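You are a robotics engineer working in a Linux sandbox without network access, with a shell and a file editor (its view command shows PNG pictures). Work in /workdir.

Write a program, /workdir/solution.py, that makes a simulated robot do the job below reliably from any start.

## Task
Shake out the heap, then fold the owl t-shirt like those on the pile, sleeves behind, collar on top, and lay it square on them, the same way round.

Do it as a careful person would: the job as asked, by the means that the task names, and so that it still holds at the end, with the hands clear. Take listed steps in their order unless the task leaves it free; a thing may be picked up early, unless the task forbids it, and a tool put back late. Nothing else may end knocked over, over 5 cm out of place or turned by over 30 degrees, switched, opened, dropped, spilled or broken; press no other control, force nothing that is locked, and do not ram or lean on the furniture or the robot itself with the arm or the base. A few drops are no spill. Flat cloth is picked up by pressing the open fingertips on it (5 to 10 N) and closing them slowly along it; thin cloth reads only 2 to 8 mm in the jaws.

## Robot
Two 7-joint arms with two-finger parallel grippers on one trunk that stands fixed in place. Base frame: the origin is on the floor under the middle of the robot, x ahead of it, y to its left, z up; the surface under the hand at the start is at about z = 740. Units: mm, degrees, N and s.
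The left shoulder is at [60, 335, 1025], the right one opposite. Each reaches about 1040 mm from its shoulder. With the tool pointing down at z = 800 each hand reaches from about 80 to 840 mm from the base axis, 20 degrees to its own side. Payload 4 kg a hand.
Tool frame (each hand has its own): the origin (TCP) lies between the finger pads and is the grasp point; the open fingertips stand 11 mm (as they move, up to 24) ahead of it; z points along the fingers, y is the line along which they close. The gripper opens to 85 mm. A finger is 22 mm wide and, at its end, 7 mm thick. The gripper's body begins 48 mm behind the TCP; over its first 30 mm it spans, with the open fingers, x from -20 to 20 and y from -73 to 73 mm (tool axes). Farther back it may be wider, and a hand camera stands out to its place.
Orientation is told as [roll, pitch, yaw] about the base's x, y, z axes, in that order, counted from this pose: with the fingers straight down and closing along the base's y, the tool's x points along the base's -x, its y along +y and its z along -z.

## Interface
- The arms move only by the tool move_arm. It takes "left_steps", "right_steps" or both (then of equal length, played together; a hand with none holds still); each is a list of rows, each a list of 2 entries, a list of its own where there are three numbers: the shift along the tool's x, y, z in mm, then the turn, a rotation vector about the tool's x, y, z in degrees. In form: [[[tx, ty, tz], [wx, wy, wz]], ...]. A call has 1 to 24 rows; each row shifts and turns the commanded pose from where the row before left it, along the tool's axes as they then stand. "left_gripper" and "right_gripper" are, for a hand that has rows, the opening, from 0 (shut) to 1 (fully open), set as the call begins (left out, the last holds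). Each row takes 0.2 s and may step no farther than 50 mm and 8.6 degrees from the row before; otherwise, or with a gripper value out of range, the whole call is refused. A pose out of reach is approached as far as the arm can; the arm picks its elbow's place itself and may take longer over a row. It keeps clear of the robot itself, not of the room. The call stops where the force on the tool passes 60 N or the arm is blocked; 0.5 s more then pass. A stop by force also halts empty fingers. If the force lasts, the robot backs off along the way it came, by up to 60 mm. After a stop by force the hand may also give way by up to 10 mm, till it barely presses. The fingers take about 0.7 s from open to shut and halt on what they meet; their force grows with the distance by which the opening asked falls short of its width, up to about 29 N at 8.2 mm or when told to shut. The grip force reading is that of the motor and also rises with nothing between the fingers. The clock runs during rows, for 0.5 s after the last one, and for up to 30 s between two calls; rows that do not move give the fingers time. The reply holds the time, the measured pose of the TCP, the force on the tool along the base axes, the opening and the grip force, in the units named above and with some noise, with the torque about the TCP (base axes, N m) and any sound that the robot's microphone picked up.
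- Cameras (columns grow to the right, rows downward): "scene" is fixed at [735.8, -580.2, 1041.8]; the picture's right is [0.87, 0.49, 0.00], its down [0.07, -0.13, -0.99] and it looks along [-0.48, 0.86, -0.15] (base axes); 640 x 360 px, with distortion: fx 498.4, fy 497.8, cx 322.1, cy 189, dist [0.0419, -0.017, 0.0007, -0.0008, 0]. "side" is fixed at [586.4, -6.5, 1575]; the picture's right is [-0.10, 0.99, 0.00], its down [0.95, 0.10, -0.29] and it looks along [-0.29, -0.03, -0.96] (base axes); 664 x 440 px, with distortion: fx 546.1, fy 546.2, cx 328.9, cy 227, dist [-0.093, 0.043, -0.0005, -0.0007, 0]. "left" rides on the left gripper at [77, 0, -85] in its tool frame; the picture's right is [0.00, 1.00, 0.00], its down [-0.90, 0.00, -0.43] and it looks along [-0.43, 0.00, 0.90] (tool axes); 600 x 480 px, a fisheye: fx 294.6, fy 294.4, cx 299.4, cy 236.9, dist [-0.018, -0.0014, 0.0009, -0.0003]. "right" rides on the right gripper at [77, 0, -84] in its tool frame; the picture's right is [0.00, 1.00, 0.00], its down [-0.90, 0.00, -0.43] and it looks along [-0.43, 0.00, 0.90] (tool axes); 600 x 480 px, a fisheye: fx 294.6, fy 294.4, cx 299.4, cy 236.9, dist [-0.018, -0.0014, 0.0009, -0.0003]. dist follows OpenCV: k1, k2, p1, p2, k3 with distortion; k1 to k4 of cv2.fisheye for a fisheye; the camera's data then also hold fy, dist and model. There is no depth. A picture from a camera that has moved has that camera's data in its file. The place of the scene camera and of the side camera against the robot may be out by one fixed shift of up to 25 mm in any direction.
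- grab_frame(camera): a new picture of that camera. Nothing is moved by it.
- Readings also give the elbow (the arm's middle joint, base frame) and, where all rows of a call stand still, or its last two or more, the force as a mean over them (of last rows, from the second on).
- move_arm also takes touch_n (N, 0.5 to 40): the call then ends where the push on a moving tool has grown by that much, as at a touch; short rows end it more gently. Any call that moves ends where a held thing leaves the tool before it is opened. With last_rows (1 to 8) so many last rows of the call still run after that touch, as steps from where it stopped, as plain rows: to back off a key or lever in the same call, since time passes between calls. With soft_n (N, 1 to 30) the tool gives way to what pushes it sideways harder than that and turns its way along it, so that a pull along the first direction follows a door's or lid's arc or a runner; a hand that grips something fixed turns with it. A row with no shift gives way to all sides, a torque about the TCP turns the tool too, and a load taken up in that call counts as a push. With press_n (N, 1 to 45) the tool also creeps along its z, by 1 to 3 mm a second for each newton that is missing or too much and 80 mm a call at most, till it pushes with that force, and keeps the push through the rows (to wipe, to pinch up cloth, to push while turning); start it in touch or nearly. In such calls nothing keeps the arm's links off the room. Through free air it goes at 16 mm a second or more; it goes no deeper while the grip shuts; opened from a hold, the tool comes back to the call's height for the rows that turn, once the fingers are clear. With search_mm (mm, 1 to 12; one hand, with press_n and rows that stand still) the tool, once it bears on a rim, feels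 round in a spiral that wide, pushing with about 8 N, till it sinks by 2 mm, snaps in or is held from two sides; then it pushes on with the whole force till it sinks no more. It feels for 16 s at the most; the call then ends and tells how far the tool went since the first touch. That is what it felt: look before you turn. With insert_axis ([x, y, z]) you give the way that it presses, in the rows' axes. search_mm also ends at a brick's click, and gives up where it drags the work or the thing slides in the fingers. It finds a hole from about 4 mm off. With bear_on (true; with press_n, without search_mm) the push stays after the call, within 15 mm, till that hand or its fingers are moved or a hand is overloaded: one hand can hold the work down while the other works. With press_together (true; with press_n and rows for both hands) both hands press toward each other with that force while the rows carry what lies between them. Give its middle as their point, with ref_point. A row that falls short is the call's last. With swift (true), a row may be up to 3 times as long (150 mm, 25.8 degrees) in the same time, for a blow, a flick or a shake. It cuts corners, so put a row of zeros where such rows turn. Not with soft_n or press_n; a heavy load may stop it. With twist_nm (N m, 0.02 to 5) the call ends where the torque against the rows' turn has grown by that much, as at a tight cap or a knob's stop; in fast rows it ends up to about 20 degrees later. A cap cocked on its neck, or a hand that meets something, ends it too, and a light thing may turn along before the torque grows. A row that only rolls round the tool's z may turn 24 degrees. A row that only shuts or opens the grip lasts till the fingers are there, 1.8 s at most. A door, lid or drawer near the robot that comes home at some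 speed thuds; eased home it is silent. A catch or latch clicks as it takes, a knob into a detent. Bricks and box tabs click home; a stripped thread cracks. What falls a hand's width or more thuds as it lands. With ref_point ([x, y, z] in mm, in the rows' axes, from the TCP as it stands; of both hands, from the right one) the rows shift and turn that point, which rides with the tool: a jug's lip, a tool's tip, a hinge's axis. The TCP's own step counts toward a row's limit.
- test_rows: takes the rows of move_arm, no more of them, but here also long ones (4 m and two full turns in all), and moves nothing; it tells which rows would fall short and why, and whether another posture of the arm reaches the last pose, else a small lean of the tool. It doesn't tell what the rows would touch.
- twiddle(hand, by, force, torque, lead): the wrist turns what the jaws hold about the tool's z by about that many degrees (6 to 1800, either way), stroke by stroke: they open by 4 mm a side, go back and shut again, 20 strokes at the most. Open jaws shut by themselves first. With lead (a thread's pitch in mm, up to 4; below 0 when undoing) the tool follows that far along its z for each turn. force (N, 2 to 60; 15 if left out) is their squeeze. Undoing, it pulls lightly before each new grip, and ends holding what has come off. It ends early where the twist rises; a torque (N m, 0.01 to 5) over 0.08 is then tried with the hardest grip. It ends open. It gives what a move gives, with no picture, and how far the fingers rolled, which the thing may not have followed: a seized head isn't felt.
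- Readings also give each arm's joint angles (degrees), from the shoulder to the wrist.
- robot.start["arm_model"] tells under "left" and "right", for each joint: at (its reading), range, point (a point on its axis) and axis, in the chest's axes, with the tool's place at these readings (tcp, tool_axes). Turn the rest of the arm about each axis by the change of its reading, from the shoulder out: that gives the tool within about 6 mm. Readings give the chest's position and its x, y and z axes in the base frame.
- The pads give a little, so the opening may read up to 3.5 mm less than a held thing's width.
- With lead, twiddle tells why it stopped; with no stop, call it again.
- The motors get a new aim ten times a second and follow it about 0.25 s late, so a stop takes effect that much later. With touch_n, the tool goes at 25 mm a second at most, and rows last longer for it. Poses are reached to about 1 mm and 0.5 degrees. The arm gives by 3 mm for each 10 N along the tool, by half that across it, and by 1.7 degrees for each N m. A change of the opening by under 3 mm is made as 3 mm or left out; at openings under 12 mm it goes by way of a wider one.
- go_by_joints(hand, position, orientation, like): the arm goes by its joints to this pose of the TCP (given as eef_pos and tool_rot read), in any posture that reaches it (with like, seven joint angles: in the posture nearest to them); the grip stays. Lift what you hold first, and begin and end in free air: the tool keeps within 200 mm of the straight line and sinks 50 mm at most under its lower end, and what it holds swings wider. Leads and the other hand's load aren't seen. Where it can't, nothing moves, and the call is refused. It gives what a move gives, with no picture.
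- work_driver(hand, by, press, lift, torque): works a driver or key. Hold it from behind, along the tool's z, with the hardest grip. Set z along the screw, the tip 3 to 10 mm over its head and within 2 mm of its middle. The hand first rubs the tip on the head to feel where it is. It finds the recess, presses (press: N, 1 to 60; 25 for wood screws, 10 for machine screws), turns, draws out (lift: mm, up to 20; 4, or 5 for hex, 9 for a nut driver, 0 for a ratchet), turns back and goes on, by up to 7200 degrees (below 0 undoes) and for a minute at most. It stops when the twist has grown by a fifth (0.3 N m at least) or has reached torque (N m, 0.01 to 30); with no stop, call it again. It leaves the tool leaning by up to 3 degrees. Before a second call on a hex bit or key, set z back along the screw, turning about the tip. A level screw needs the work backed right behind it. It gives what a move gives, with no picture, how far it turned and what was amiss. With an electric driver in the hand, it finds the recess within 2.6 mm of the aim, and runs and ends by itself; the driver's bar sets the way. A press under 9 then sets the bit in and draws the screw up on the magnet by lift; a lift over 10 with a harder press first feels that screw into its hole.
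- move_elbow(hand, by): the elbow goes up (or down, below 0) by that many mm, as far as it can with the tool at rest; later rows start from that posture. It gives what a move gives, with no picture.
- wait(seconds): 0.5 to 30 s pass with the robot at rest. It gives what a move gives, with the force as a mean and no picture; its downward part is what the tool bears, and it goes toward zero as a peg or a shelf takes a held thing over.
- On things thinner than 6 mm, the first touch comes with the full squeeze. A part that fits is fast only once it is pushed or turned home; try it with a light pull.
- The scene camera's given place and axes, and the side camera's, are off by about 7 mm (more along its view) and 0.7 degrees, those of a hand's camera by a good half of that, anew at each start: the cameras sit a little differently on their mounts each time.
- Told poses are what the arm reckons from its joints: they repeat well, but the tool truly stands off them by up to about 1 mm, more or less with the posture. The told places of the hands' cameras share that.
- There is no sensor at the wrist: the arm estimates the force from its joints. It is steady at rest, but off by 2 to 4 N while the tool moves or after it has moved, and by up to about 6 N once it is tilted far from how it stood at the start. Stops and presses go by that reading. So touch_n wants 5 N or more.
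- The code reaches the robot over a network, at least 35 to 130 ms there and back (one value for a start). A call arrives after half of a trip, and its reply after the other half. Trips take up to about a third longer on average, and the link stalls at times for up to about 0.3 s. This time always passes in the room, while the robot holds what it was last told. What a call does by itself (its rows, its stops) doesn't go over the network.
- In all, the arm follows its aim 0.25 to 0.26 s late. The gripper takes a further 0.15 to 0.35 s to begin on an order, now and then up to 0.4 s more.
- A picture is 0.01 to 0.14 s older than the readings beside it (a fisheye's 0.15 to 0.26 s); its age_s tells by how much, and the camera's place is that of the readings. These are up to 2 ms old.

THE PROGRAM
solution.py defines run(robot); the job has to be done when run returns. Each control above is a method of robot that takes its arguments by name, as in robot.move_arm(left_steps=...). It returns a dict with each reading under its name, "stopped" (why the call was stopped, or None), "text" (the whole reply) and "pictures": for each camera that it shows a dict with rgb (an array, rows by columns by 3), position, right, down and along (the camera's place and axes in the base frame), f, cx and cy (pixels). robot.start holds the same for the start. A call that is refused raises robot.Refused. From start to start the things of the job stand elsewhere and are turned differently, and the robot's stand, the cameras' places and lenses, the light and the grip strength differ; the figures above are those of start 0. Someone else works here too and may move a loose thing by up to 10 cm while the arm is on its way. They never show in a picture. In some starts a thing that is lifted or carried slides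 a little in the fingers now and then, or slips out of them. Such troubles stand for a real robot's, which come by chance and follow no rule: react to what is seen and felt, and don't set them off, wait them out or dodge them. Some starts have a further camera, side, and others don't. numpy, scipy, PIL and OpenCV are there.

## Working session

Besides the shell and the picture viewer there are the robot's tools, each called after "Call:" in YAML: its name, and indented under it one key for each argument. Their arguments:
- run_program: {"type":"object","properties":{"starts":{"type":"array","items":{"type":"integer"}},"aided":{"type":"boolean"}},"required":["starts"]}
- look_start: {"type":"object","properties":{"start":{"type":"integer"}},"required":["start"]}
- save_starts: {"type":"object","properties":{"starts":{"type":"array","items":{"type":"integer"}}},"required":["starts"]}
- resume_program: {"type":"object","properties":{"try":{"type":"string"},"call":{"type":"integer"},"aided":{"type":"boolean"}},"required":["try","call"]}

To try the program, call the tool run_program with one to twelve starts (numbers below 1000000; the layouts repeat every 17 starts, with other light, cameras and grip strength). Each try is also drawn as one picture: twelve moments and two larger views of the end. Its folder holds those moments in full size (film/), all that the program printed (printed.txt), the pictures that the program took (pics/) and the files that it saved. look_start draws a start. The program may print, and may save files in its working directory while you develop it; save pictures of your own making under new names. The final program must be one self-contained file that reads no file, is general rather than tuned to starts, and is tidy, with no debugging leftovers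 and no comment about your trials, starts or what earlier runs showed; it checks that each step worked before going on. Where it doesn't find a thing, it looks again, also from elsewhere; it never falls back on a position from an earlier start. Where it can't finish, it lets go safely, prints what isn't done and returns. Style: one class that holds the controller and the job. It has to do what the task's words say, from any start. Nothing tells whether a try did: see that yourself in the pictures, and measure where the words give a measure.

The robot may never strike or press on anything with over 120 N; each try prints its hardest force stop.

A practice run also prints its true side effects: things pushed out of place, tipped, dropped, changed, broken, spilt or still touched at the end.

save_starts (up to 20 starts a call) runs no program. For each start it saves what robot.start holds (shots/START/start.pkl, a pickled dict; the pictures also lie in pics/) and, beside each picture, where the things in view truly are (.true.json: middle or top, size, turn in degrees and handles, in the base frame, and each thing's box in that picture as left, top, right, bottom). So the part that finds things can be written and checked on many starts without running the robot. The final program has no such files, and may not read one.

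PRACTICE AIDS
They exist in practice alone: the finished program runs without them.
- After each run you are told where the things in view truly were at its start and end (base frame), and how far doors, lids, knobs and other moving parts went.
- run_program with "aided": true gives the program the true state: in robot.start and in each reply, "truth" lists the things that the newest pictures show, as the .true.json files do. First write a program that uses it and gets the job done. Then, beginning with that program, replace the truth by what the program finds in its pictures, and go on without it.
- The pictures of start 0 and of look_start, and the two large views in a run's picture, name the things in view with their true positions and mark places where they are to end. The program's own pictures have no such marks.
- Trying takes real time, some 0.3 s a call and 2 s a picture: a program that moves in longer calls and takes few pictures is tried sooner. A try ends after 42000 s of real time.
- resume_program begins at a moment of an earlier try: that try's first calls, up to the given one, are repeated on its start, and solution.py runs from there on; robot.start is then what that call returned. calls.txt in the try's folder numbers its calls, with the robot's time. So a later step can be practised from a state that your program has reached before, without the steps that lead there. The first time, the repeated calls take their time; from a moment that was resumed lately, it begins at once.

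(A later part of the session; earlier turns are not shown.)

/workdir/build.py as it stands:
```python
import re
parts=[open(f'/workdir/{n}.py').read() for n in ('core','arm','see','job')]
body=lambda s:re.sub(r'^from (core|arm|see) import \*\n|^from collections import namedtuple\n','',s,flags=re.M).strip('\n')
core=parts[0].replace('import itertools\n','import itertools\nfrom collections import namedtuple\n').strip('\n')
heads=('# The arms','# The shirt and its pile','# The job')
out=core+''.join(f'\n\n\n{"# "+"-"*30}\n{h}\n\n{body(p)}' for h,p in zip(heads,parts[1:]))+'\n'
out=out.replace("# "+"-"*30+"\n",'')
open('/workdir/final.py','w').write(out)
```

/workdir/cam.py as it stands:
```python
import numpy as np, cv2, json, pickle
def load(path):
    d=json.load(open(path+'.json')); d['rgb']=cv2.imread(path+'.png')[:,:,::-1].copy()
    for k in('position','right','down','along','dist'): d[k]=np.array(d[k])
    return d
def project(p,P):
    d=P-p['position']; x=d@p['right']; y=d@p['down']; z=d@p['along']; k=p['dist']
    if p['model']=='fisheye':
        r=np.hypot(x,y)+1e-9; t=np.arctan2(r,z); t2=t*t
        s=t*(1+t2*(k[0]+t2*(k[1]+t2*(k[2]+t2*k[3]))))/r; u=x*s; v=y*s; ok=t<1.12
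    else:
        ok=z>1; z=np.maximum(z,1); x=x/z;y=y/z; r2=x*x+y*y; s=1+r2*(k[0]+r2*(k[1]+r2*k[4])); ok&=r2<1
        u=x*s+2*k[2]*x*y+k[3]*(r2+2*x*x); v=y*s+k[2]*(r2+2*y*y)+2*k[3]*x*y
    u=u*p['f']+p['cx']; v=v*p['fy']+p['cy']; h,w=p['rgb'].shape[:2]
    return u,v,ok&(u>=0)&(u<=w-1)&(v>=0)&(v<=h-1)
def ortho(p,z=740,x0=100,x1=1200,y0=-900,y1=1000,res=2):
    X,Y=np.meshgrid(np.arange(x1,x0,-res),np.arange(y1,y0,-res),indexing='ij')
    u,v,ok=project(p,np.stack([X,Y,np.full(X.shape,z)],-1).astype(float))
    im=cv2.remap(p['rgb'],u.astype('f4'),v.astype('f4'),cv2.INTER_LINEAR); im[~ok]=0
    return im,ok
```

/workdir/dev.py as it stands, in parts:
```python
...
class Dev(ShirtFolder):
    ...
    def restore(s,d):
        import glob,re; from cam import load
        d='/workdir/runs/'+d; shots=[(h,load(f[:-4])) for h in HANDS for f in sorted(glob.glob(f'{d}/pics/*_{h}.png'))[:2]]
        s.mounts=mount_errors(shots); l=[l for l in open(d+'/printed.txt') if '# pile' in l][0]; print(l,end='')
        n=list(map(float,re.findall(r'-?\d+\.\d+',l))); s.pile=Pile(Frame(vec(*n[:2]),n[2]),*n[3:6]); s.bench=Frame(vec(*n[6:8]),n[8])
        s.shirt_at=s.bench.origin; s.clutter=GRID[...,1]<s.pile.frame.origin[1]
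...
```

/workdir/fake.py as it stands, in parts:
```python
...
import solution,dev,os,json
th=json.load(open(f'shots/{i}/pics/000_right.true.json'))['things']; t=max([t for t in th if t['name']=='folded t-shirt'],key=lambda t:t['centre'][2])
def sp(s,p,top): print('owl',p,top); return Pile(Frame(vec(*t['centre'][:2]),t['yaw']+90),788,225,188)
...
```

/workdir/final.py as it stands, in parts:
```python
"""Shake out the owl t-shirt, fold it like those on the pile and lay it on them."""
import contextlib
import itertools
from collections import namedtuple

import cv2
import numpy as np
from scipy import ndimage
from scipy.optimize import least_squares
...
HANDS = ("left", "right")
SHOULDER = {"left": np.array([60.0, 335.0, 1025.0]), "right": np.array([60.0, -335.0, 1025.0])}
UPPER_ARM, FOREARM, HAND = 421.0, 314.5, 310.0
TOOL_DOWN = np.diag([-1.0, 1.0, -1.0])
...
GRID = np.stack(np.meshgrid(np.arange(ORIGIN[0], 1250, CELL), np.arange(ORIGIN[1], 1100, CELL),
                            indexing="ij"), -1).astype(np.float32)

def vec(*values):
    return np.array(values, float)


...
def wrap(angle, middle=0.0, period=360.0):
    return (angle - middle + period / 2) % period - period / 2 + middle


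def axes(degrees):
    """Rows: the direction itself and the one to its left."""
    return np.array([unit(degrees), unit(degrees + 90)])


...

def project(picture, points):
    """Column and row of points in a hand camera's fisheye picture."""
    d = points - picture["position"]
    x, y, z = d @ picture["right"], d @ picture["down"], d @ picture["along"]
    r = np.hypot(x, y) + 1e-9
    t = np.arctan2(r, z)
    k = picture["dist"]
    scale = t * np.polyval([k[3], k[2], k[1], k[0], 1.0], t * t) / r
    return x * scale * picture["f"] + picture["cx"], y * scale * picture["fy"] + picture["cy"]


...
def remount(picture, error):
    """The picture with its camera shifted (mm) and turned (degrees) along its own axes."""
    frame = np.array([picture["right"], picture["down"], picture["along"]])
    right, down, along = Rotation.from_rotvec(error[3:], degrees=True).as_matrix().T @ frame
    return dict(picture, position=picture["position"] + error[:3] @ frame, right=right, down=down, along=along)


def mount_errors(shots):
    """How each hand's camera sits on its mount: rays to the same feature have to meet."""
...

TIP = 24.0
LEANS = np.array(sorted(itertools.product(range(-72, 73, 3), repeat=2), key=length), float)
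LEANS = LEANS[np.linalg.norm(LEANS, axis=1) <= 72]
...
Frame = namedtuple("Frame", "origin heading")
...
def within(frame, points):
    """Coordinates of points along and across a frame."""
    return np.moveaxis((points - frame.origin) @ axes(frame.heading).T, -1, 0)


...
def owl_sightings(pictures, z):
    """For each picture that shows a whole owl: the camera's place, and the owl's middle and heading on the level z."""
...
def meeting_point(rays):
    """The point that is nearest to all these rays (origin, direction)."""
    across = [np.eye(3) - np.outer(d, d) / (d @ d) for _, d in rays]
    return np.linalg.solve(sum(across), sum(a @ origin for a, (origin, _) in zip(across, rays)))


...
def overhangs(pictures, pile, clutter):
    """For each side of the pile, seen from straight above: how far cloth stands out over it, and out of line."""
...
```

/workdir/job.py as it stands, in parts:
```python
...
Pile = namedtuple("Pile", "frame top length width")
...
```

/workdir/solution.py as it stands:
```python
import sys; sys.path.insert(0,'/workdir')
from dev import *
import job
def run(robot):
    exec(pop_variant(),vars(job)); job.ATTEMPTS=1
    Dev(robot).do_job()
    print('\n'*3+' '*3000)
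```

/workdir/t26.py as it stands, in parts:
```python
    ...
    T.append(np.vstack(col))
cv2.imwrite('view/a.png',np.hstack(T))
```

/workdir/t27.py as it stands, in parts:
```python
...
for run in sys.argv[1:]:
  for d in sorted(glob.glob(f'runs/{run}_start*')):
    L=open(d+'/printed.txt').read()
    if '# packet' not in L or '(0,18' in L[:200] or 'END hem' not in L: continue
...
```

```bash
cd /workdir && python - <<'EOF'
s=open('core.py').read()
s=s.replace('''"""Shake out the owl t-shirt, fold it like those on the pile and lay it on them."""''','''"""Shake out the owl t-shirt, fold it like those on the pile and lay it on them.

The shirt is shaken by two corners till it lies flat on its front. Both sides are turned in with their sleeves
and the hem is brought up to the collar. The packet is then lifted by its fold and let down on the pile collar
first, which turns the owl up. The hands' cameras check each step; a flawed fold is shaken out and made again.

Lengths are in mm and angles in degrees, in the base frame.
"""''')
s=s.replace('''

def vec(*values):''','''

# ---- Geometry ----

def vec(*values):''')
s=s.replace('''

def project(picture, points):''','''

# ---- Pictures ----

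def project(picture, points):''')
s=s.replace('''UPPER_ARM, FOREARM, HAND =''','''# From the shoulder to the elbow, on to the wrist, and on to the TCP.
UPPER_ARM, FOREARM, HAND =''')
open('core.py','w').write(s)
s=open('arm.py').read()
s=s.replace('''TIP = 24.0
''','''# A pose tells where the fingertips are: this far ahead of the TCP.
TIP = 24.0
# The leans that are tried to ease an arm, the least first: any way, and about the fingers' closing line only.
''')
open('arm.py','w').write(s)
s=open('build.py').read()
s=s.replace("""heads=('# The arms','# The shirt and its pile','# The job')""","""heads=('# ---- The arms ----','# ---- The shirt and its pile ----','# ---- The job ----')""")
open('build.py','w').write(s)
EOF
python build.py; awk 'length>120{print FILENAME": "FNR": "length}' final.py; echo pass > queue.txt; python fake.py 0 | grep -E "Done|Not done|PUTDOWN|Traceback"; cp final.py solution.py; python -c "import solution; print('ok')"; head -40 solution.py
cat > judge.py <<'EOF'
# judge.py RUN: close-ups and measures of un-aided results, against the true pile of that layout
import cv2,numpy as np,glob,sys,re,json
from job import *
from cam import load
run=sys.argv[1]; rows=[]
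for d in sorted(glob.glob(f'runs/{run}_start*'),key=lambda f:int(f.split('start')[1])):
    n=int(d.split('start')[1]); L=n%17
    th=json.load(open(f'shots/{L}/pics/000_right.true.json'))['things']; t=max([t for t in th if t['name']=='folded t-shirt'],key=lambda t:t['centre'][2])
    pile=Pile(Frame(vec(*t['centre'][:2]),t['yaw']+90),788,229,189)
    fs={h:sorted(glob.glob(f'{d}/pics/*_{h}.png'),key=lambda f:int(f.split('/')[-1].split('_')[0])) for h in HANDS}
    m=mount_errors([(h,load(f[:-4])) for h in HANDS for f in fs[h][:2]])
    pics=[remount(load(fs[h][k][:-4]),m[h]) for k in (-2,-1) for h in HANDS]
    S=owl_sightings(pics,818); txt=' / '.join(l.strip() for l in open(d+'/printed.txt') if l.strip())
    try:
        o=meeting_point([(c,vec(*p,818)-c) for c,p,_ in S]); ov=overhangs(pics,pile,np.zeros(GRID.shape[:2],bool))
        print(n,f'L{L} owl',np.round(within(pile.frame,o[:2])),f'h {o[2]-788:.0f} skew {np.mean([wrap(x[2]-pile.frame.heading) for x in S]):.1f} over',*np.round(ov).astype(int),txt)
    except Exception as e: print(n,'no measure',repr(e),txt)
    r=[]
    for p in (pics[0],pics[-1]):
        a,b=np.meshgrid(np.arange(150,-150,-1.0),np.arange(140,-140,-1.0),indexing='ij'); P=pile.frame.origin+np.dstack([a,b])@axes(pile.frame.heading)
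        u,v=project(p,np.dstack([P,np.full(a.shape,pile.top+15)])); im=cv2.remap(p['rgb'],u.astype(np.float32),v.astype(np.float32),cv2.INTER_CUBIC)[:,:,::-1].copy()
        for sa in (1,-1):
            for sb in (1,-1): cv2.circle(im,(int(140+sb*94.5),int(150+sa*114.5)),2,(0,0,255),-1)
        cv2.putText(im,str(n),(4,14),0,.5,(0,0,200),1); r.append(im)
    rows.append(np.hstack(r))
while len(rows)>3 and len(rows)%3: rows.append(rows[0]*0)
cv2.imwrite('view/a.png',np.vstack([np.hstack(rows[k:k+3]) for k in range(0,len(rows),3)]))
EOF
python judge.py 020 | cut -c1-100
```

```text
Done: the shirt lies folded on the pile.
ok
"""Shake out the owl t-shirt, fold it like those on the pile and lay it on them.

The shirt is shaken by two corners till it lies flat on its front. Both sides are turned in with their sleeves
and the hem is brought up to the collar. The packet is then lifted by its fold and let down on the pile collar
first, which turns the owl up. The hands' cameras check each step; a flawed fold is shaken out and made again.

Lengths are in mm and angles in degrees, in the base frame.
"""
import contextlib
import itertools
from collections import namedtuple

import cv2
import numpy as np
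from scipy import ndimage
from scipy.optimize import least_squares
from scipy.spatial.transform import Rotation

HANDS = ("left", "right")
SHOULDER = {"left": np.array([60.0, 335.0, 1025.0]), "right": np.array([60.0, -335.0, 1025.0])}
# From the shoulder to the elbow, on to the wrist, and on to the TCP.
UPPER_ARM, FOREARM, HAND = 421.0, 314.5, 310.0
TOOL_DOWN = np.diag([-1.0, 1.0, -1.0])
TABLE = 740.0
# Seen from above, the robot's own trunk reaches this far ahead.
TRUNK = 180.0

# The top view: a grid over the table, indexed [x, y].
CELL = 2.0
ORIGIN = np.array([100.0, -1000.0])
GRID = np.stack(np.meshgrid(np.arange(ORIGIN[0], 1250, CELL), np.arange(ORIGIN[1], 1100, CELL),
                            indexing="ij"), -1).astype(np.float32)


# ---- Geometry ----

def vec(*values):
    return np.array(values, float)


900062 L14 owl [-9.  1.] h 36 skew 1.9 over [ 8 10  1  9] [5 3 1 4] VARIANT HEM_INSET=23 04:01:50 / 
900063 L15 owl [-2. -9.] h 29 skew -1.6 over [ 7 13 -2  7] [5 2 2 1] VARIANT HEM_INSET=23 04:02:09 /
900064 L16 owl [-18.  -7.] h 30 skew -2.8 over [10 21  2 18] [1 1 2 2] VARIANT HEM_INSET=23 04:01:49
900065 L0 owl [-14.  -4.] h 30 skew -1.3 over [ 4  6 -4 10] [7 2 2 2] VARIANT HEM_INSET=23 04:01:50 
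900066 L1 owl [-34.  -9.] h 31 skew -2.6 over [-18  18  11   8] [7 9 2 9] VARIANT HEM_INSET=15 04:02
900068 L3 owl [-19.   7.] h 25 skew 0.4 over [ 0 15  0  4] [5 3 2 1] VARIANT HEM_INSET=15 04:02:09 /
900069 L4 owl [-22.  -1.] h 28 skew 1.9 over [ 0  6 -5 16] [8 2 2 7] VARIANT HEM_INSET=15 04:01:50 /
900070 L5 owl [-37.   7.] h 30 skew -1.4 over [ 1 14  7  5] [9 2 1 7] VARIANT HEM_INSET=23 04:02:07 
900071 L6 owl [-17.   4.] h 32 skew 2.9 over [ 3  7  4 11] [9 2 2 3] VARIANT HEM_INSET=15 04:01:48 /
900072 L7 owl [-14.  -6.] h 26 skew 0.6 over [7 7 9 9] [6 5 3 3] VARIANT HEM_INSET=23 04:02:08 / sur
900077 L12 owl [-13.   2.] h 28 skew -1.5 over [ 7 15  3 18] [7 4 2 1] VARIANT HEM_INSET=15 04:02:02
900078 L13 owl [-28.  10.] h 26 skew 7.8 over [ 2 21 10 -1] [8 6 2 1] VARIANT HEM_INSET=15 04:01:50 
```

Call:
run_program:
  starts: [100,101,102,103,104,105,106,107,108,109,110,111]

```text
start 100: the program ran to its end; ended at 258 s after 138 calls; force stops 0; side effects: none; picture: runs/021_start100/film.png
truly, at the start (base frame, mm): owl t-shirt middle [473.0, -166.0, 772.0], its own corners (two of the hem, then the upper outer ends) [[552.0, -175.0, 741.0], [479.0, -170.0, 741.0], [442.0, -60.0, 741.0], [514.0, -251.0, 741.0]], the middle of its top edge [395.0, -128.0, 745.0], 20% lying open; folded t-shirt middle [433.0, -478.0, 777.0], turned -105.0 degrees; folded t-shirt middle [442.0, -478.0, 756.0], turned -107.0 degrees; pressing mat middle [439.0, -475.0, 743.0], turned -106.0 degrees; scalloped mount middle [573.0, -765.0, 799.0], turned -90.0 degrees; tree layer middle [526.0, -765.0, 799.0], turned -90.0 degrees; grass layer middle [624.0, -765.0, 799.0], turned -90.0 degrees; sky layer middle [670.0, -765.0, 799.0], turned -90.0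 degrees; battery light bar middle [479.0, -765.0, 757.0], turned -90.0 degrees
truly, at the end (base frame, mm): owl t-shirt middle [422.0, -473.0, 803.0], its own corners (two of the hem, then the upper outer ends) [[499.0, -447.0, 795.0], [493.0, -522.0, 795.0], [445.0, -530.0, 805.0], [440.0, -451.0, 796.0]], the middle of its top edge [526.0, -499.0, 789.0], 29% lying open; folded t-shirt middle [433.0, -478.0, 777.0], turned -105.0 degrees; folded t-shirt middle [442.0, -478.0, 756.0], turned -107.0 degrees; pressing mat middle [439.0, -475.0, 743.0], turned -106.0 degrees; tree layer middle [526.0, -765.0, 799.0], turned -90.0 degrees; scalloped mount middle [573.0, -765.0, 799.0], turned -90.0 degrees; battery light bar middle [479.0, -765.0, 757.0], turned -90.0 degrees; grass layer middle [624.0, -765.0, 799.0], turned -90.0 degrees; sky layer middle [670.0, -765.0, 799.0], turned -90.0 degrees
Done: the shirt lies folded on the pile.

start 101: the program ran to its end; ended at 253 s after 137 calls; force stops 0; side effects: none; picture: runs/021_start101/film.png
truly, at the start (base frame, mm): owl t-shirt middle [530.0, 7.0, 772.0], its own corners (two of the hem, then the upper outer ends) [[609.0, 8.0, 741.0], [536.0, 3.0, 741.0], [485.0, 108.0, 741.0], [581.0, -72.0, 741.0]], the middle of its top edge [447.0, 34.0, 745.0], 21% lying open; folded t-shirt middle [471.0, -298.0, 777.0], turned -86.0 degrees; folded t-shirt middle [483.0, -291.0, 756.0], turned -89.0 degrees; pressing mat middle [476.0, -293.0, 743.0], turned -87.0 degrees
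truly, at the end (base frame, mm): owl t-shirt middle [465.0, -291.0, 803.0], its own corners (two of the hem, then the upper outer ends) [[523.0, -239.0, 792.0], [533.0, -302.0, 792.0], [528.0, -345.0, 797.0], [472.0, -251.0, 808.0]], the middle of its top edge [584.0, -290.0, 789.0], 29% lying open; tree layer middle [576.0, -565.0, 799.0], turned -90.0 degrees; scalloped mount middle [624.0, -565.0, 799.0], turned -90.0 degrees; battery light bar middle [529.0, -565.0, 757.0], turned -90.0 degrees; grass layer middle [675.0, -565.0, 799.0], turned -90.0 degrees; folded t-shirt middle [471.0, -298.0, 777.0], turned -86.0 degrees; sky layer middle [720.0, -565.0, 799.0], turned -90.0 degrees; light box case middle [600.0, -770.0, 802.0], turned -90.0 degrees; folded t-shirt middle [483.0, -291.0, 756.0], turned -89.0 degrees; pressing mat middle [476.0, -293.0, 743.0], turned -87.0 degrees
Done: the shirt lies folded on the pile.

start 102: the program ran to its end; ended at 257 s after 142 calls; force stops 0; side effects: none; picture: runs/021_start102/film.png
truly, at the start (base frame, mm): owl t-shirt middle [508.0, -49.0, 772.0], its own corners (two of the hem, then the upper outer ends) [[584.0, -27.0, 741.0], [515.0, -51.0, 741.0], [438.0, 37.0, 741.0], [578.0, -112.0, 741.0]], the middle of its top edge [421.0, -45.0, 745.0], 21% lying open; folded t-shirt middle [520.0, -324.0, 777.0], turned -79.0 degrees; folded t-shirt middle [530.0, -312.0, 756.0], turned -81.0 degrees; pressing mat middle [524.0, -319.0, 743.0], turned -80.0 degrees
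truly, at the end (base frame, mm): owl t-shirt middle [501.0, -328.0, 802.0], its own corners (two of the hem, then the upper outer ends) [[573.0, -248.0, 792.0], [579.0, -330.0, 792.0], [533.0, -356.0, 810.0], [534.0, -295.0, 801.0]], the middle of its top edge [616.0, -314.0, 789.0], 28% lying open; tree layer middle [626.0, -665.0, 799.0], turned -90.0 degrees; battery light bar middle [579.0, -665.0, 757.0], turned -90.0 degrees; folded t-shirt middle [520.0, -324.0, 777.0], turned -79.0 degrees; scalloped mount middle [674.0, -665.0, 799.0], turned -90.0 degrees; folded t-shirt middle [530.0, -312.0, 756.0], turned -81.0 degrees; pressing mat middle [524.0, -319.0, 743.0], turned -80.0 degrees; grass layer middle [725.0, -665.0, 799.0], turned -90.0 degrees; sky layer middle [770.0, -665.0, 799.0], turned -90.0 degrees
Done: the shirt lies folded on the pile.

start 103: the program ran to its end; ended at 298 s after 156 calls; force stops 0; side effects: none; picture: runs/021_start103/film.png
truly, at the start (base frame, mm): owl t-shirt middle [620.0, -271.0, 772.0], its own corners (two of the hem, then the upper outer ends) [[699.0, -266.0, 741.0], [627.0, -275.0, 741.0], [570.0, -173.0, 741.0], [676.0, -348.0, 741.0]], the middle of its top edge [536.0, -249.0, 745.0], 20% lying open; folded t-shirt middle [564.0, -611.0, 777.0], turned -102.0 degrees; folded t-shirt middle [574.0, -612.0, 756.0], turned -105.0 degrees; pressing mat middle [570.0, -607.0, 743.0], turned -103.0 degrees
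truly, at the end (base frame, mm): owl t-shirt middle [557.0, -611.0, 804.0], its own corners (two of the hem, then the upper outer ends) [[658.0, -567.0, 802.0], [631.0, -681.0, 795.0], [590.0, -651.0, 811.0], [584.0, -551.0, 805.0]], the middle of its top edge [646.0, -625.0, 791.0], 27% lying open; folded t-shirt middle [564.0, -611.0, 777.0], turned -102.0 degrees; folded t-shirt middle [574.0, -612.0, 756.0], turned -105.0 degrees; pressing mat middle [570.0, -607.0, 743.0], turned -103.0 degrees
Done: the shirt lies folded on the pile.

start 104: the program ran to its end; ended at 255 s after 137 calls; force stops 0; side effects: none; picture: runs/021_start104/film.png
truly, at the start (base frame, mm): owl t-shirt middle [509.0, 179.0, 772.0], its own corners (two of the hem, then the upper outer ends) [[587.0, 196.0, 741.0], [517.0, 176.0, 741.0], [445.0, 268.0, 741.0], [576.0, 111.0, 741.0]], the middle of its top edge [423.0, 188.0, 745.0], 21% lying open; folded t-shirt middle [468.0, -236.0, 777.0], turned -115.0 degrees; folded t-shirt middle [477.0, -232.0, 756.0], turned -118.0 degrees; pressing mat middle [475.0, -234.0, 743.0], turned -116.0 degrees
truly, at the end (base frame, mm): owl t-shirt middle [457.0, -229.0, 803.0], its own corners (two of the hem, then the upper outer ends) [[543.0, -214.0, 791.0], [513.0, -298.0, 791.0], [466.0, -295.0, 809.0], [482.0, -218.0, 804.0]], the middle of its top edge [558.0, -287.0, 789.0], 30% lying open; tree layer middle [576.0, -515.0, 799.0], turned -90.0 degrees; scalloped mount middle [624.0, -515.0, 799.0], turned -90.0 degrees; battery light bar middle [529.0, -515.0, 757.0], turned -90.0 degrees; grass layer middle [675.0, -515.0, 799.0], turned -90.0 degrees; light box case middle [600.0, -720.0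, 802.0], turned -90.0 degrees; sky layer middle [720.0, -515.0, 799.0], turned -90.0 degrees; folded t-shirt middle [468.0, -236.0, 777.0], turned -115.0 degrees; folded t-shirt middle [477.0, -232.0, 756.0], turned -118.0 degrees; pressing mat middle [475.0, -234.0, 743.0], turned -116.0 degrees
Done: the shirt lies folded on the pile.

start 105: the program ran to its end; ended at 298 s after 158 calls; force stops 0; side effects: none; picture: runs/021_start105/film.png
truly, at the start (base frame, mm): owl t-shirt middle [615.0, -40.0, 772.0], its own corners (two of the hem, then the upper outer ends) [[694.0, -51.0, 741.0], [621.0, -44.0, 741.0], [586.0, 67.0, 741.0], [654.0, -126.0, 741.0]], the middle of its top edge [538.0, -1.0, 745.0], 20% lying open; folded t-shirt middle [604.0, -255.0, 777.0], turned -107.0 degrees; folded t-shirt middle [613.0, -253.0, 756.0], turned -110.0 degrees; pressing mat middle [610.0, -252.0, 743.0], turned -108.0 degrees
truly, at the end (base frame, mm): owl t-shirt middle [590.0, -245.0, 803.0], its own corners (two of the hem, then the upper outer ends) [[682.0, -245.0, 791.0], [663.0, -296.0, 795.0], [613.0, -308.0, 805.0], [609.0, -230.0, 807.0]], the middle of its top edge [696.0, -272.0, 789.0], 27% lying open; tree layer middle [676.0, -615.0, 799.0], turned -90.0 degrees; battery light bar middle [629.0, -615.0, 757.0], turned -90.0 degrees; scalloped mount middle [723.0, -615.0, 799.0], turned -90.0 degrees; grass layer middle [774.0, -615.0, 799.0], turned -90.0 degrees; folded t-shirt middle [603.0, -250.0, 777.0], turned -106.0 degrees
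Done: the shirt lies folded on the pile.

start 106: the program ran to its end; ended at 465 s after 232 calls; force stops 0; side effects: none; picture: runs/021_start106/film.png
truly, at the start (base frame, mm): owl t-shirt middle [672.0, 290.0, 772.0], its own corners (two of the hem, then the upper outer ends) [[751.0, 297.0, 741.0], [679.0, 287.0, 741.0], [619.0, 387.0, 741.0], [730.0, 215.0, 741.0]], the middle of its top edge [588.0, 309.0, 745.0], 21% lying open; folded t-shirt middle [633.0, -27.0, 777.0], turned -90.0 degrees; folded t-shirt middle [643.0, -24.0, 756.0], turned -93.0 degrees; pressing mat middle [638.0, -22.0, 743.0], turned -92.0 degrees
truly, at the end (base frame, mm): owl t-shirt middle [625.0, -24.0, 804.0], its own corners (two of the hem, then the upper outer ends) [[714.0, 29.0, 795.0], [700.0, -66.0, 793.0], [669.0, -71.0, 798.0], [674.0, 10.0, 806.0]], the middle of its top edge [728.0, -25.0, 789.0], 28% lying open; light box case middle [750.0, -570.0, 802.0], turned -90.0 degrees; tree layer middle [726.0, -365.0, 799.0], turned -90.0 degrees; battery light bar middle [679.0, -365.0, 757.0], turned -90.0 degrees
Done: the shirt lies folded on the pile.

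start 107: the program ran to its end; ended at 257 s after 137 calls; force stops 0; side effects: none; picture: runs/021_start107/film.png
truly, at the start (base frame, mm): owl t-shirt middle [550.0, -50.0, 772.0], its own corners (two of the hem, then the upper outer ends) [[629.0, -49.0, 741.0], [556.0, -54.0, 741.0], [504.0, 51.0, 741.0], [602.0, -129.0, 741.0]], the middle of its top edge [467.0, -24.0, 745.0], 21% lying open; folded t-shirt middle [561.0, -474.0, 777.0], turned -71.0 degrees; folded t-shirt middle [570.0, -464.0, 756.0], turned -74.0 degrees; pressing mat middle [565.0, -468.0, 743.0], turned -73.0 degrees
truly, at the end (base frame, mm): owl t-shirt middle [545.0, -481.0, 803.0], its own corners (two of the hem, then the upper outer ends) [[600.0, -418.0, 795.0], [628.0, -518.0, 798.0], [583.0, -499.0, 797.0], [550.0, -441.0, 804.0]], the middle of its top edge [650.0, -446.0, 789.0], 28% lying open; folded t-shirt middle [561.0, -474.0, 777.0], turned -71.0 degrees; folded t-shirt middle [570.0, -464.0, 756.0], turned -74.0 degrees; pressing mat middle [565.0, -468.0, 743.0], turned -73.0 degrees; tree layer middle [676.0, -715.0, 799.0], turned -90.0 degrees; battery light bar middle [629.0, -715.0, 757.0], turned -90.0 degrees; scalloped mount middle [724.0, -715.0, 799.0], turned -90.0 degrees
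Done: the shirt lies folded on the pile.

start 108: the program ran to its end; ended at 289 s after 143 calls; force stops 0; side effects: none; picture: runs/021_start108/film.png
truly, at the start (base frame, mm): owl t-shirt middle [481.0, 536.0, 772.0], its own corners (two of the hem, then the upper outer ends) [[556.0, 510.0, 741.0], [485.0, 530.0, 741.0], [472.0, 646.0, 741.0], [503.0, 444.0, 741.0]], the middle of its top edge [411.0, 588.0, 745.0], 20% lying open; folded t-shirt middle [448.0, 109.0, 777.0], turned -85.0 degrees; folded t-shirt middle [461.0, 116.0, 756.0], turned -87.0 degrees; pressing mat middle [453.0, 114.0, 743.0], turned -86.0 degrees; battery light bar middle [529.0, -115.0, 757.0], turned -90.0 degrees; tree layer middle [576.0, -115.0, 799.0], turned -90.0 degrees; scalloped mount middle [624.0, -115.0, 799.0], turned -90.0 degrees; grass layer middle [674.0, -115.0, 799.0], turned -90.0 degrees; sky layer middle [720.0, -115.0, 799.0], turned -90.0 degrees
truly, at the end (base frame, mm): owl t-shirt middle [443.0, 106.0, 804.0], its own corners (two of the hem, then the upper outer ends) [[514.0, 166.0, 792.0], [522.0, 82.0, 792.0], [493.0, 54.0, 815.0], [501.0, 119.0, 805.0]], the middle of its top edge [552.0, 102.0, 789.0], 29% lying open; light box case middle [600.0, -320.0, 802.0], turned -90.0 degrees
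Done: the shirt lies folded on the pile.

start 109: the program ran to its end; ended at 241 s after 136 calls; force stops 0; side effects: none; picture: runs/021_start109/film.png
truly, at the start (base frame, mm): owl t-shirt middle [523.0, 38.0, 772.0], its own corners (two of the hem, then the upper outer ends) [[598.0, 10.0, 741.0], [528.0, 32.0, 741.0], [518.0, 148.0, 741.0], [542.0, -55.0, 741.0]], the middle of its top edge [456.0, 93.0, 745.0], 20% lying open; folded t-shirt middle [547.0, -360.0, 777.0], turned -67.0 degrees; folded t-shirt middle [555.0, -353.0, 756.0], turned -70.0 degrees; pressing mat middle [550.0, -354.0, 743.0], turned -68.0 degrees
truly, at the end (base frame, mm): owl t-shirt middle [535.0, -368.0, 803.0], its own corners (two of the hem, then the upper outer ends) [[590.0, -301.0, 792.0], [624.0, -374.0, 795.0], [588.0, -418.0, 815.0], [558.0, -311.0, 807.0]], the middle of its top edge [637.0, -321.0, 789.0], 29% lying open; folded t-shirt middle [547.0, -360.0, 777.0], turned -67.0 degrees; tree layer middle [676.0, -615.0, 799.0], turned -90.0 degrees; battery light bar middle [629.0, -615.0, 757.0], turned -90.0 degrees; folded t-shirt middle [555.0, -353.0, 756.0], turned -70.0 degrees; pressing mat middle [550.0, -354.0, 743.0], turned -68.0 degrees; scalloped mount middle [724.0, -615.0, 799.0], turned -90.0 degrees; grass layer middle [775.0, -615.0, 799.0], turned -90.0 degrees
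Done: the shirt lies folded on the pile.

start 110: the program ran to its end; ended at 250 s after 138 calls; force stops 0; side effects: none; picture: runs/021_start110/film.png
truly, at the start (base frame, mm): owl t-shirt middle [444.0, -59.0, 772.0], its own corners (two of the hem, then the upper outer ends) [[523.0, -53.0, 741.0], [451.0, -63.0, 741.0], [393.0, 39.0, 741.0], [500.0, -135.0, 741.0]], the middle of its top edge [360.0, -38.0, 745.0], 21% lying open; folded t-shirt middle [404.0, -343.0, 777.0], turned -80.0 degrees; folded t-shirt middle [415.0, -331.0, 756.0], turned -82.0 degrees; pressing mat middle [408.0, -337.0, 743.0], turned -81.0 degrees
truly, at the end (base frame, mm): owl t-shirt middle [397.0, -342.0, 804.0], its own corners (two of the hem, then the upper outer ends) [[463.0, -315.0, 796.0], [460.0, -359.0, 789.0], [440.0, -387.0, 811.0], [402.0, -306.0, 806.0]], the middle of its top edge [513.0, -327.0, 789.0], 29% lying open; tree layer middle [526.0, -665.0, 799.0], turned -90.0 degrees; scalloped mount middle [574.0, -665.0, 799.0], turned -90.0 degrees; battery light bar middle [479.0, -665.0, 757.0], turned -90.0 degrees; grass layer middle [625.0, -665.0, 799.0], turned -90.0 degrees; folded t-shirt middle [404.0, -343.0, 777.0], turned -80.0 degrees; sky layer middle [670.0, -665.0, 799.0], turned -90.0 degrees; folded t-shirt middle [415.0, -331.0, 756.0], turned -82.0 degrees; pressing mat middle [408.0, -337.0, 743.0], turned -81.0 degrees; light box case middle [550.0, -870.0, 802.0], turned -90.0 degrees
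Done: the shirt lies folded on the pile.

start 111: the program ran to its end; ended at 264 s after 144 calls; force stops 0; side effects: none; picture: runs/021_start111/film.png
truly, at the start (base frame, mm): owl t-shirt middle [494.0, -11.0, 772.0], its own corners (two of the hem, then the upper outer ends) [[572.0, 4.0, 741.0], [502.0, -14.0, 741.0], [431.0, 79.0, 741.0], [560.0, -80.0, 741.0]], the middle of its top edge [408.0, -1.0, 745.0], 21% lying open; folded t-shirt middle [408.0, -265.0, 777.0], turned -96.0 degrees; folded t-shirt middle [418.0, -267.0, 756.0], turned -99.0 degrees; pressing mat middle [413.0, -261.0, 743.0], turned -97.0 degrees
truly, at the end (base frame, mm): owl t-shirt middle [401.0, -268.0, 804.0], its own corners (two of the hem, then the upper outer ends) [[466.0, -281.0, 802.0], [484.0, -289.0, 794.0], [457.0, -327.0, 815.0], [432.0, -233.0, 811.0]], the middle of its top edge [509.0, -280.0, 799.0], 26% lying open; tree layer middle [576.0, -615.0, 799.0], turned -90.0 degrees; scalloped mount middle [624.0, -615.0, 799.0], turned -90.0 degrees; battery light bar middle [529.0, -615.0, 757.0], turned -90.0 degrees; grass layer middle [675.0, -615.0, 799.0], turned -90.0 degrees; sky layer middle [720.0, -615.0, 799.0], turned -90.0 degrees; folded t-shirt middle [408.0, -265.0, 777.0], turned -96.0 degrees; folded t-shirt middle [418.0, -267.0, 756.0], turned -99.0 degrees; light box case middle [600.0, -820.0, 802.0], turned -90.0 degrees; pressing mat middle [413.0, -261.0, 743.0], turned -97.0 degrees
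Done: the shirt lies folded on the pile.
```

```bash
cd /workdir && cmp final.py solution.py && python judge.py 021 | cut -c1-140; python - <<'EOF'
import numpy as np
# neck and middle in the frame of the true top shirt of the pile
D={100:((526,-499),(422,-473),(433,-478),-105),101:((584,-290),(465,-291),(471,-298),-86),102:((616,-314),(501,-328),(520,-324),-79),103:((646,-625),(557,-611),(564,-611),-102),104:((558,-287),(457,-229),(468,-236),-115),105:((696,-272),(590,-245),(603,-250),-106),106:((728,-25),(625,-24),(633,-27),-90),107:((650,-446),(545,-481),(561,-474),-71),108:((552,102),(443,106),(448,109),-85),109:((637,-321),(535,-368),(547,-360),-67),110:((513,-327),(397,-342),(404,-343),-80),111:((509,-280),(401,-268),(408,-265),-96)}
for n,(k,m,p,y) in D.items():
    a=np.radians(y+90); R=np.array([[np.cos(a),np.sin(a)],[-np.sin(a),np.cos(a)]]); print(n,'neck',np.round(R@np.subtract(k,p)),'middle',np.round(R@np.subtract(m,p)))
EOF
```

```text
100 L15 owl [-23.   8.] h 30 skew 2.3 over [-3 12  7  2] [8 6 2 2] Done: the shirt lies folded on the pile.
101 L16 owl [-11.   3.] h 36 skew -0.4 over [ 6 12 -2  9] [5 5 2 3] Done: the shirt lies folded on the pile.
102 L0 owl [-32.  -5.] h 31 skew 5.7 over [-7 10 11  7] [4 3 2 5] Done: the shirt lies folded on the pile.
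103 L1 owl [-30.   8.] h 28 skew 0.6 over [-14  27  10  12] [6 8 7 7] Done: the shirt lies folded on the pile.
104 L2 owl [-16.   4.] h 35 skew 0.2 over [ 5 17  7  2] [7 5 2 2] Done: the shirt lies folded on the pile.
105 L3 owl [-27.   9.] h 31 skew 4.7 over [-2 16  7 -4] [8 8 3 3] Done: the shirt lies folded on the pile.
106 L4 owl [-17.   5.] h 28 skew 3.9 over [-4 16 -4  6] [5 4 2 4] Done: the shirt lies folded on the pile.
107 L5 owl [-32.   2.] h 30 skew 2.0 over [-3 12 10  8] [6 4 2 7] Done: the shirt lies folded on the pile.
108 L6 owl [-15.  -8.] h 36 skew -0.9 over [-2  7 -2 10] [5 4 1 2] Done: the shirt lies folded on the pile.
109 L7 owl [-25.   5.] h 31 skew 2.9 over [-1  3  7 13] [5 1 2 3] Done: the shirt lies folded on the pile.
110 L8 owl [-11.   3.] h 37 skew 1.8 over [ 6  6 -3  8] [5 2 2 7] Done: the shirt lies folded on the pile.
111 L9 owl [-16.  -5.] h 30 skew 4.3 over [-2  5 -1  6] [5 2 2 3] Done: the shirt lies folded on the pile.
100 neck [95.  4.] middle [-12.   2.]
101 neck [113.   0.] middle [-5.  7.]
102 neck [96. -9.] middle [-19.  -0.]
103 neck [83.  3.] middle [-7. -1.]
104 neck [103.  -8.] middle [-13.   2.]
105 neck [95.  4.] middle [-14.   1.]
106 neck [95.  2.] middle [-8.  3.]
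107 neck [93. -3.] middle [-17.  -1.]
108 neck [103. -16.] middle [-5. -3.]
109 neck [98.  1.] middle [-14.  -3.]
110 neck [110.  -3.] middle [-7.  2.]
111 neck [102.  -4.] middle [-7. -4.]
```

View /workdir/view/a.png

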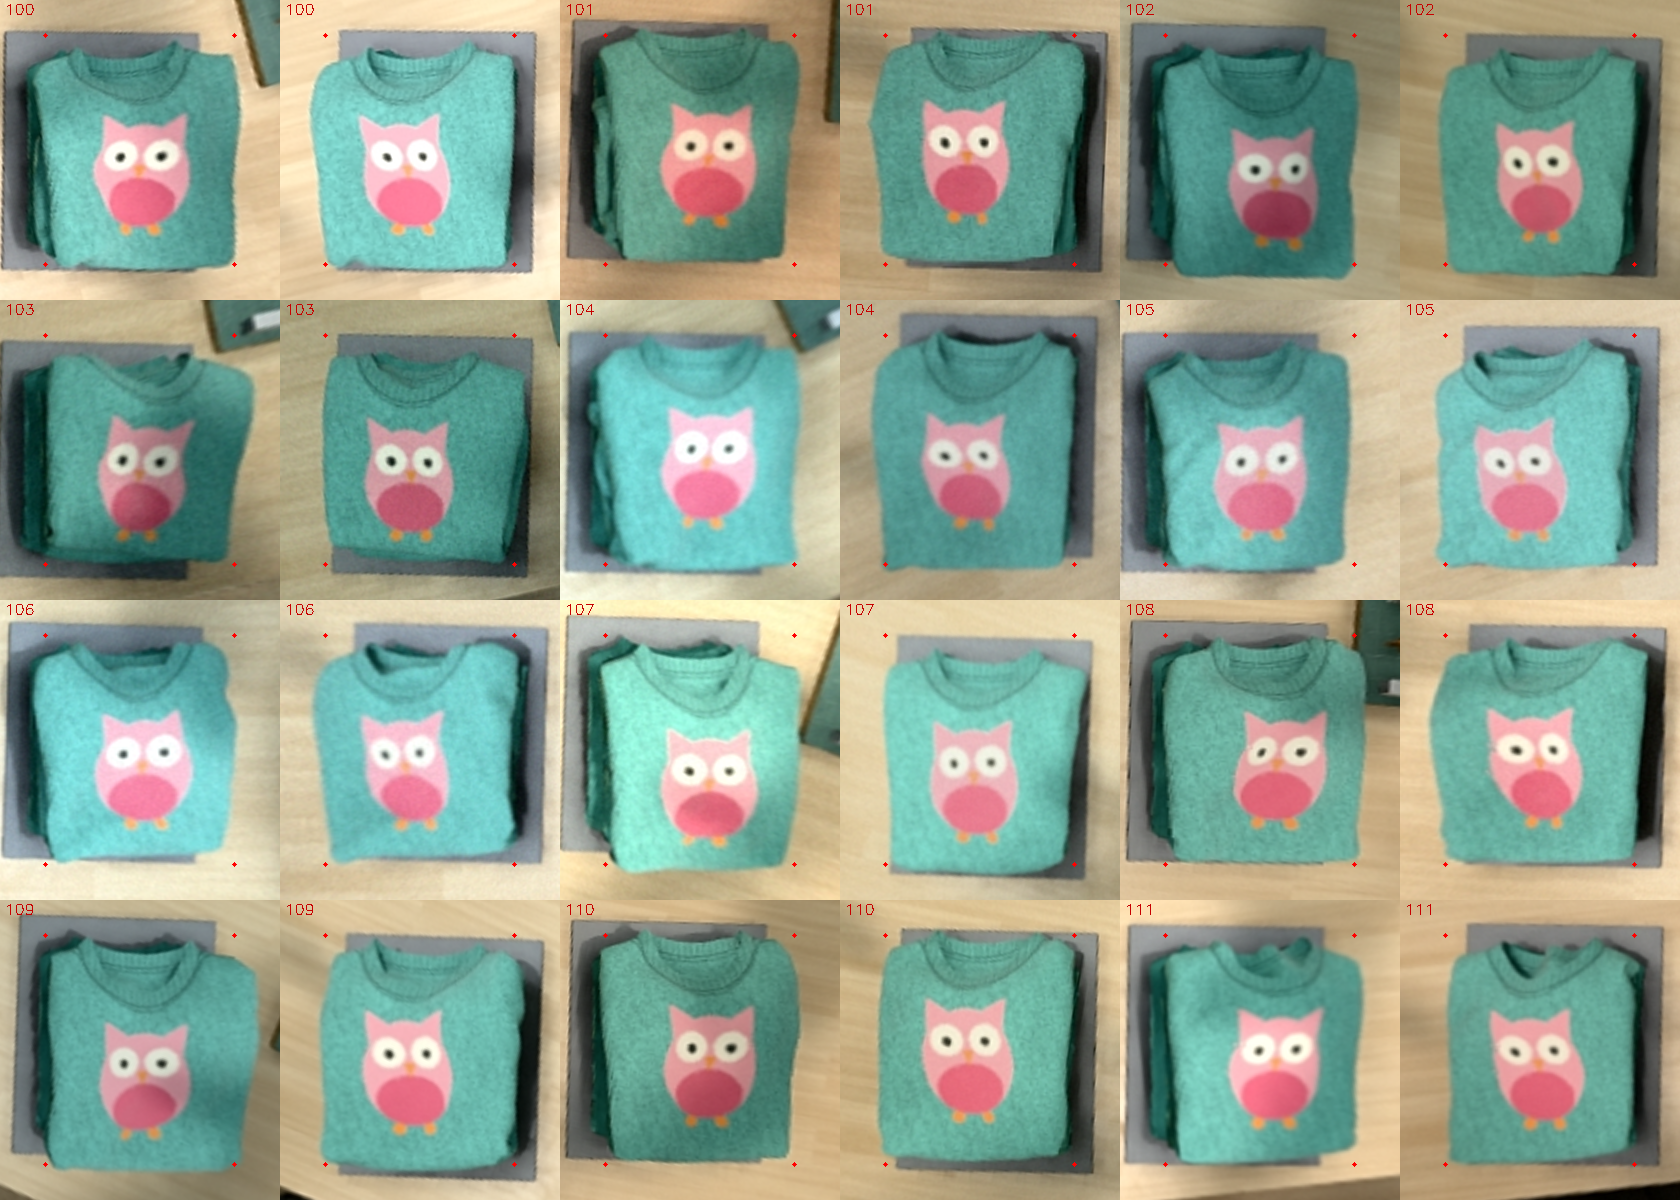

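```bash
cd /workdir && cat > t28.py <<'EOF'
import cv2,numpy as np,glob,sys,re,json
from job import *
from cam import load
for d in sorted(glob.glob(f'runs/{sys.argv[1]}_start*'),key=lambda f:int(f.split('start')[1])):
    n=int(d.split('start')[1]); L=n%17
    th=json.load(open(f'shots/{L}/pics/000_right.true.json'))['things']; t=max([t for t in th if t['name']=='folded t-shirt'],key=lambda t:t['centre'][2])
    pile=Pile(Frame(vec(*t['centre'][:2]),t['yaw']+90),788,229,189)
    fs={h:sorted(glob.glob(f'{d}/pics/*_{h}.png'),key=lambda f:int(f.split('/')[-1].split('_')[0])) for h in HANDS}
    m=mount_errors([(h,load(f[:-4])) for h in HANDS for f in fs[h][:2]])
    pics=[remount(load(fs[h][k][:-4]),m[h]) for k in (-2,-1) for h in HANDS]
    print(n,f'L{L}')
    for p in pics:
        c=within(pile.frame,p['position'][:2]); ov=overhangs([p],pile,np.zeros(GRID.shape[:2],bool))[0]
        print(f"     cam u {c[0]:5.0f} v {c[1]:5.0f} z {p['position'][2]:.0f}  front/left/back/right",np.round(ov).astype(int))
EOF
python t28.py 021
```

```text
100 L15
     cam u   -43 v   296 z 1245  front/left/back/right [-6 21  5  4]
     cam u    19 v   -45 z 1276  front/left/back/right [-3 11  3  2]
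     cam u  -104 v   149 z 1238  front/left/back/right [-10  12   7   1]
     cam u   -43 v  -191 z 1286  front/left/back/right [-6 14  5  3]
101 L16
     cam u    28 v   271 z 1252  front/left/back/right [ 6 15 -5  3]
     cam u     6 v  -109 z 1257  front/left/back/right [ 6 13 -3  9]
     cam u    31 v   135 z 1242  front/left/back/right [ 6 12 -5  3]
     cam u   -49 v  -267 z 1263  front/left/back/right [ 3 16 -2 15]
102 L0
     cam u    45 v   257 z 1251  front/left/back/right [-7 23 13  3]
     cam u   -25 v  -110 z 1261  front/left/back/right [-11   5  11   7]
     cam u    58 v   148 z 1228  front/left/back/right [-7 10 14  2]
     cam u   -76 v  -234 z 1275  front/left/back/right [-12   6  11  10]
103 L1
     cam u  -121 v   337 z 1224  front/left/back/right [-17  36  10  18]
     cam u   -70 v   -67 z 1274  front/left/back/right [-14   3   7  12]
     cam u  -136 v   247 z 1177  front/left/back/right [-18  27   2  17]
     cam u   -90 v  -144 z 1290  front/left/back/right [-15   3   7  15]
104 L2
     cam u   -69 v   267 z 1255  front/left/back/right [ 0 33  7  6]
     cam u    96 v   -71 z 1256  front/left/back/right [ 5 10  5  2]
     cam u   -66 v   106 z 1255  front/left/back/right [ 0 17  7  2]
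     cam u    84 v  -208 z 1266  front/left/back/right [ 4 13  4  5]
105 L3
     cam u   -45 v   277 z 1257  front/left/back/right [-4 24  6 -5]
     cam u    40 v   -90 z 1258  front/left/back/right [-2  9  3 -4]
     cam u   -76 v   135 z 1249  front/left/back/right [-7 16  7 -7]
     cam u    17 v  -258 z 1261  front/left/back/right [-4  9  3  6]
106 L4
     cam u    17 v   272 z 1252  front/left/back/right [-3 32 -4  0]
     cam u    19 v  -108 z 1259  front/left/back/right [-4 12 -4  6]
     cam u    19 v   111 z 1254  front/left/back/right [-4 16 -4 -2]
     cam u    18 v  -268 z 1257  front/left/back/right [-4 12 -4 14]
107 L5
     cam u    91 v   298 z 1233  front/left/back/right [ -3  21   7 125]
     cam u   -95 v   -64 z 1269  front/left/back/right [-14   2  10   8]
     cam u    31 v   215 z 1210  front/left/back/right [-9 12  6  5]
     cam u   -99 v  -133 z 1289  front/left/back/right [-13   2  10  12]
108 L6
     cam u    34 v   264 z 1258  front/left/back/right [ -2  16  -3 120]
     cam u     1 v  -107 z 1252  front/left/back/right [-2 10 -3 10]
     cam u    35 v   105 z 1259  front/left/back/right [-2  7 -3  8]
     cam u    -0 v  -268 z 1253  front/left/back/right [-3 14 -2 15]
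109 L7
     cam u    85 v   233 z 1247  front/left/back/right [-1 11  6 24]
     cam u   -84 v  -101 z 1266  front/left/back/right [-6  1  8 13]
     cam u    54 v   146 z 1230  front/left/back/right [-1  3  4 19]
     cam u  -127 v  -213 z 1279  front/left/back/right [-4  5  7 21]
110 L8
     cam u    40 v   261 z 1252  front/left/back/right [ 4 16 -4  4]
     cam u   -20 v  -110 z 1260  front/left/back/right [ 4  5 -2  8]
     cam u    47 v   123 z 1242  front/left/back/right [ 6  6 -4  1]
     cam u   -65 v  -205 z 1282  front/left/back/right [ 4  6 -3  5]
111 L9
     cam u    -4 v   271 z 1254  front/left/back/right [-2 19 -1  6]
     cam u    36 v  -103 z 1256  front/left/back/right [-2 -4 -2  6]
     cam u    -0 v   111 z 1253  front/left/back/right [-4  5 -1  2]
     cam u     8 v  -240 z 1269  front/left/back/right [-4 -3 -2  9]
```

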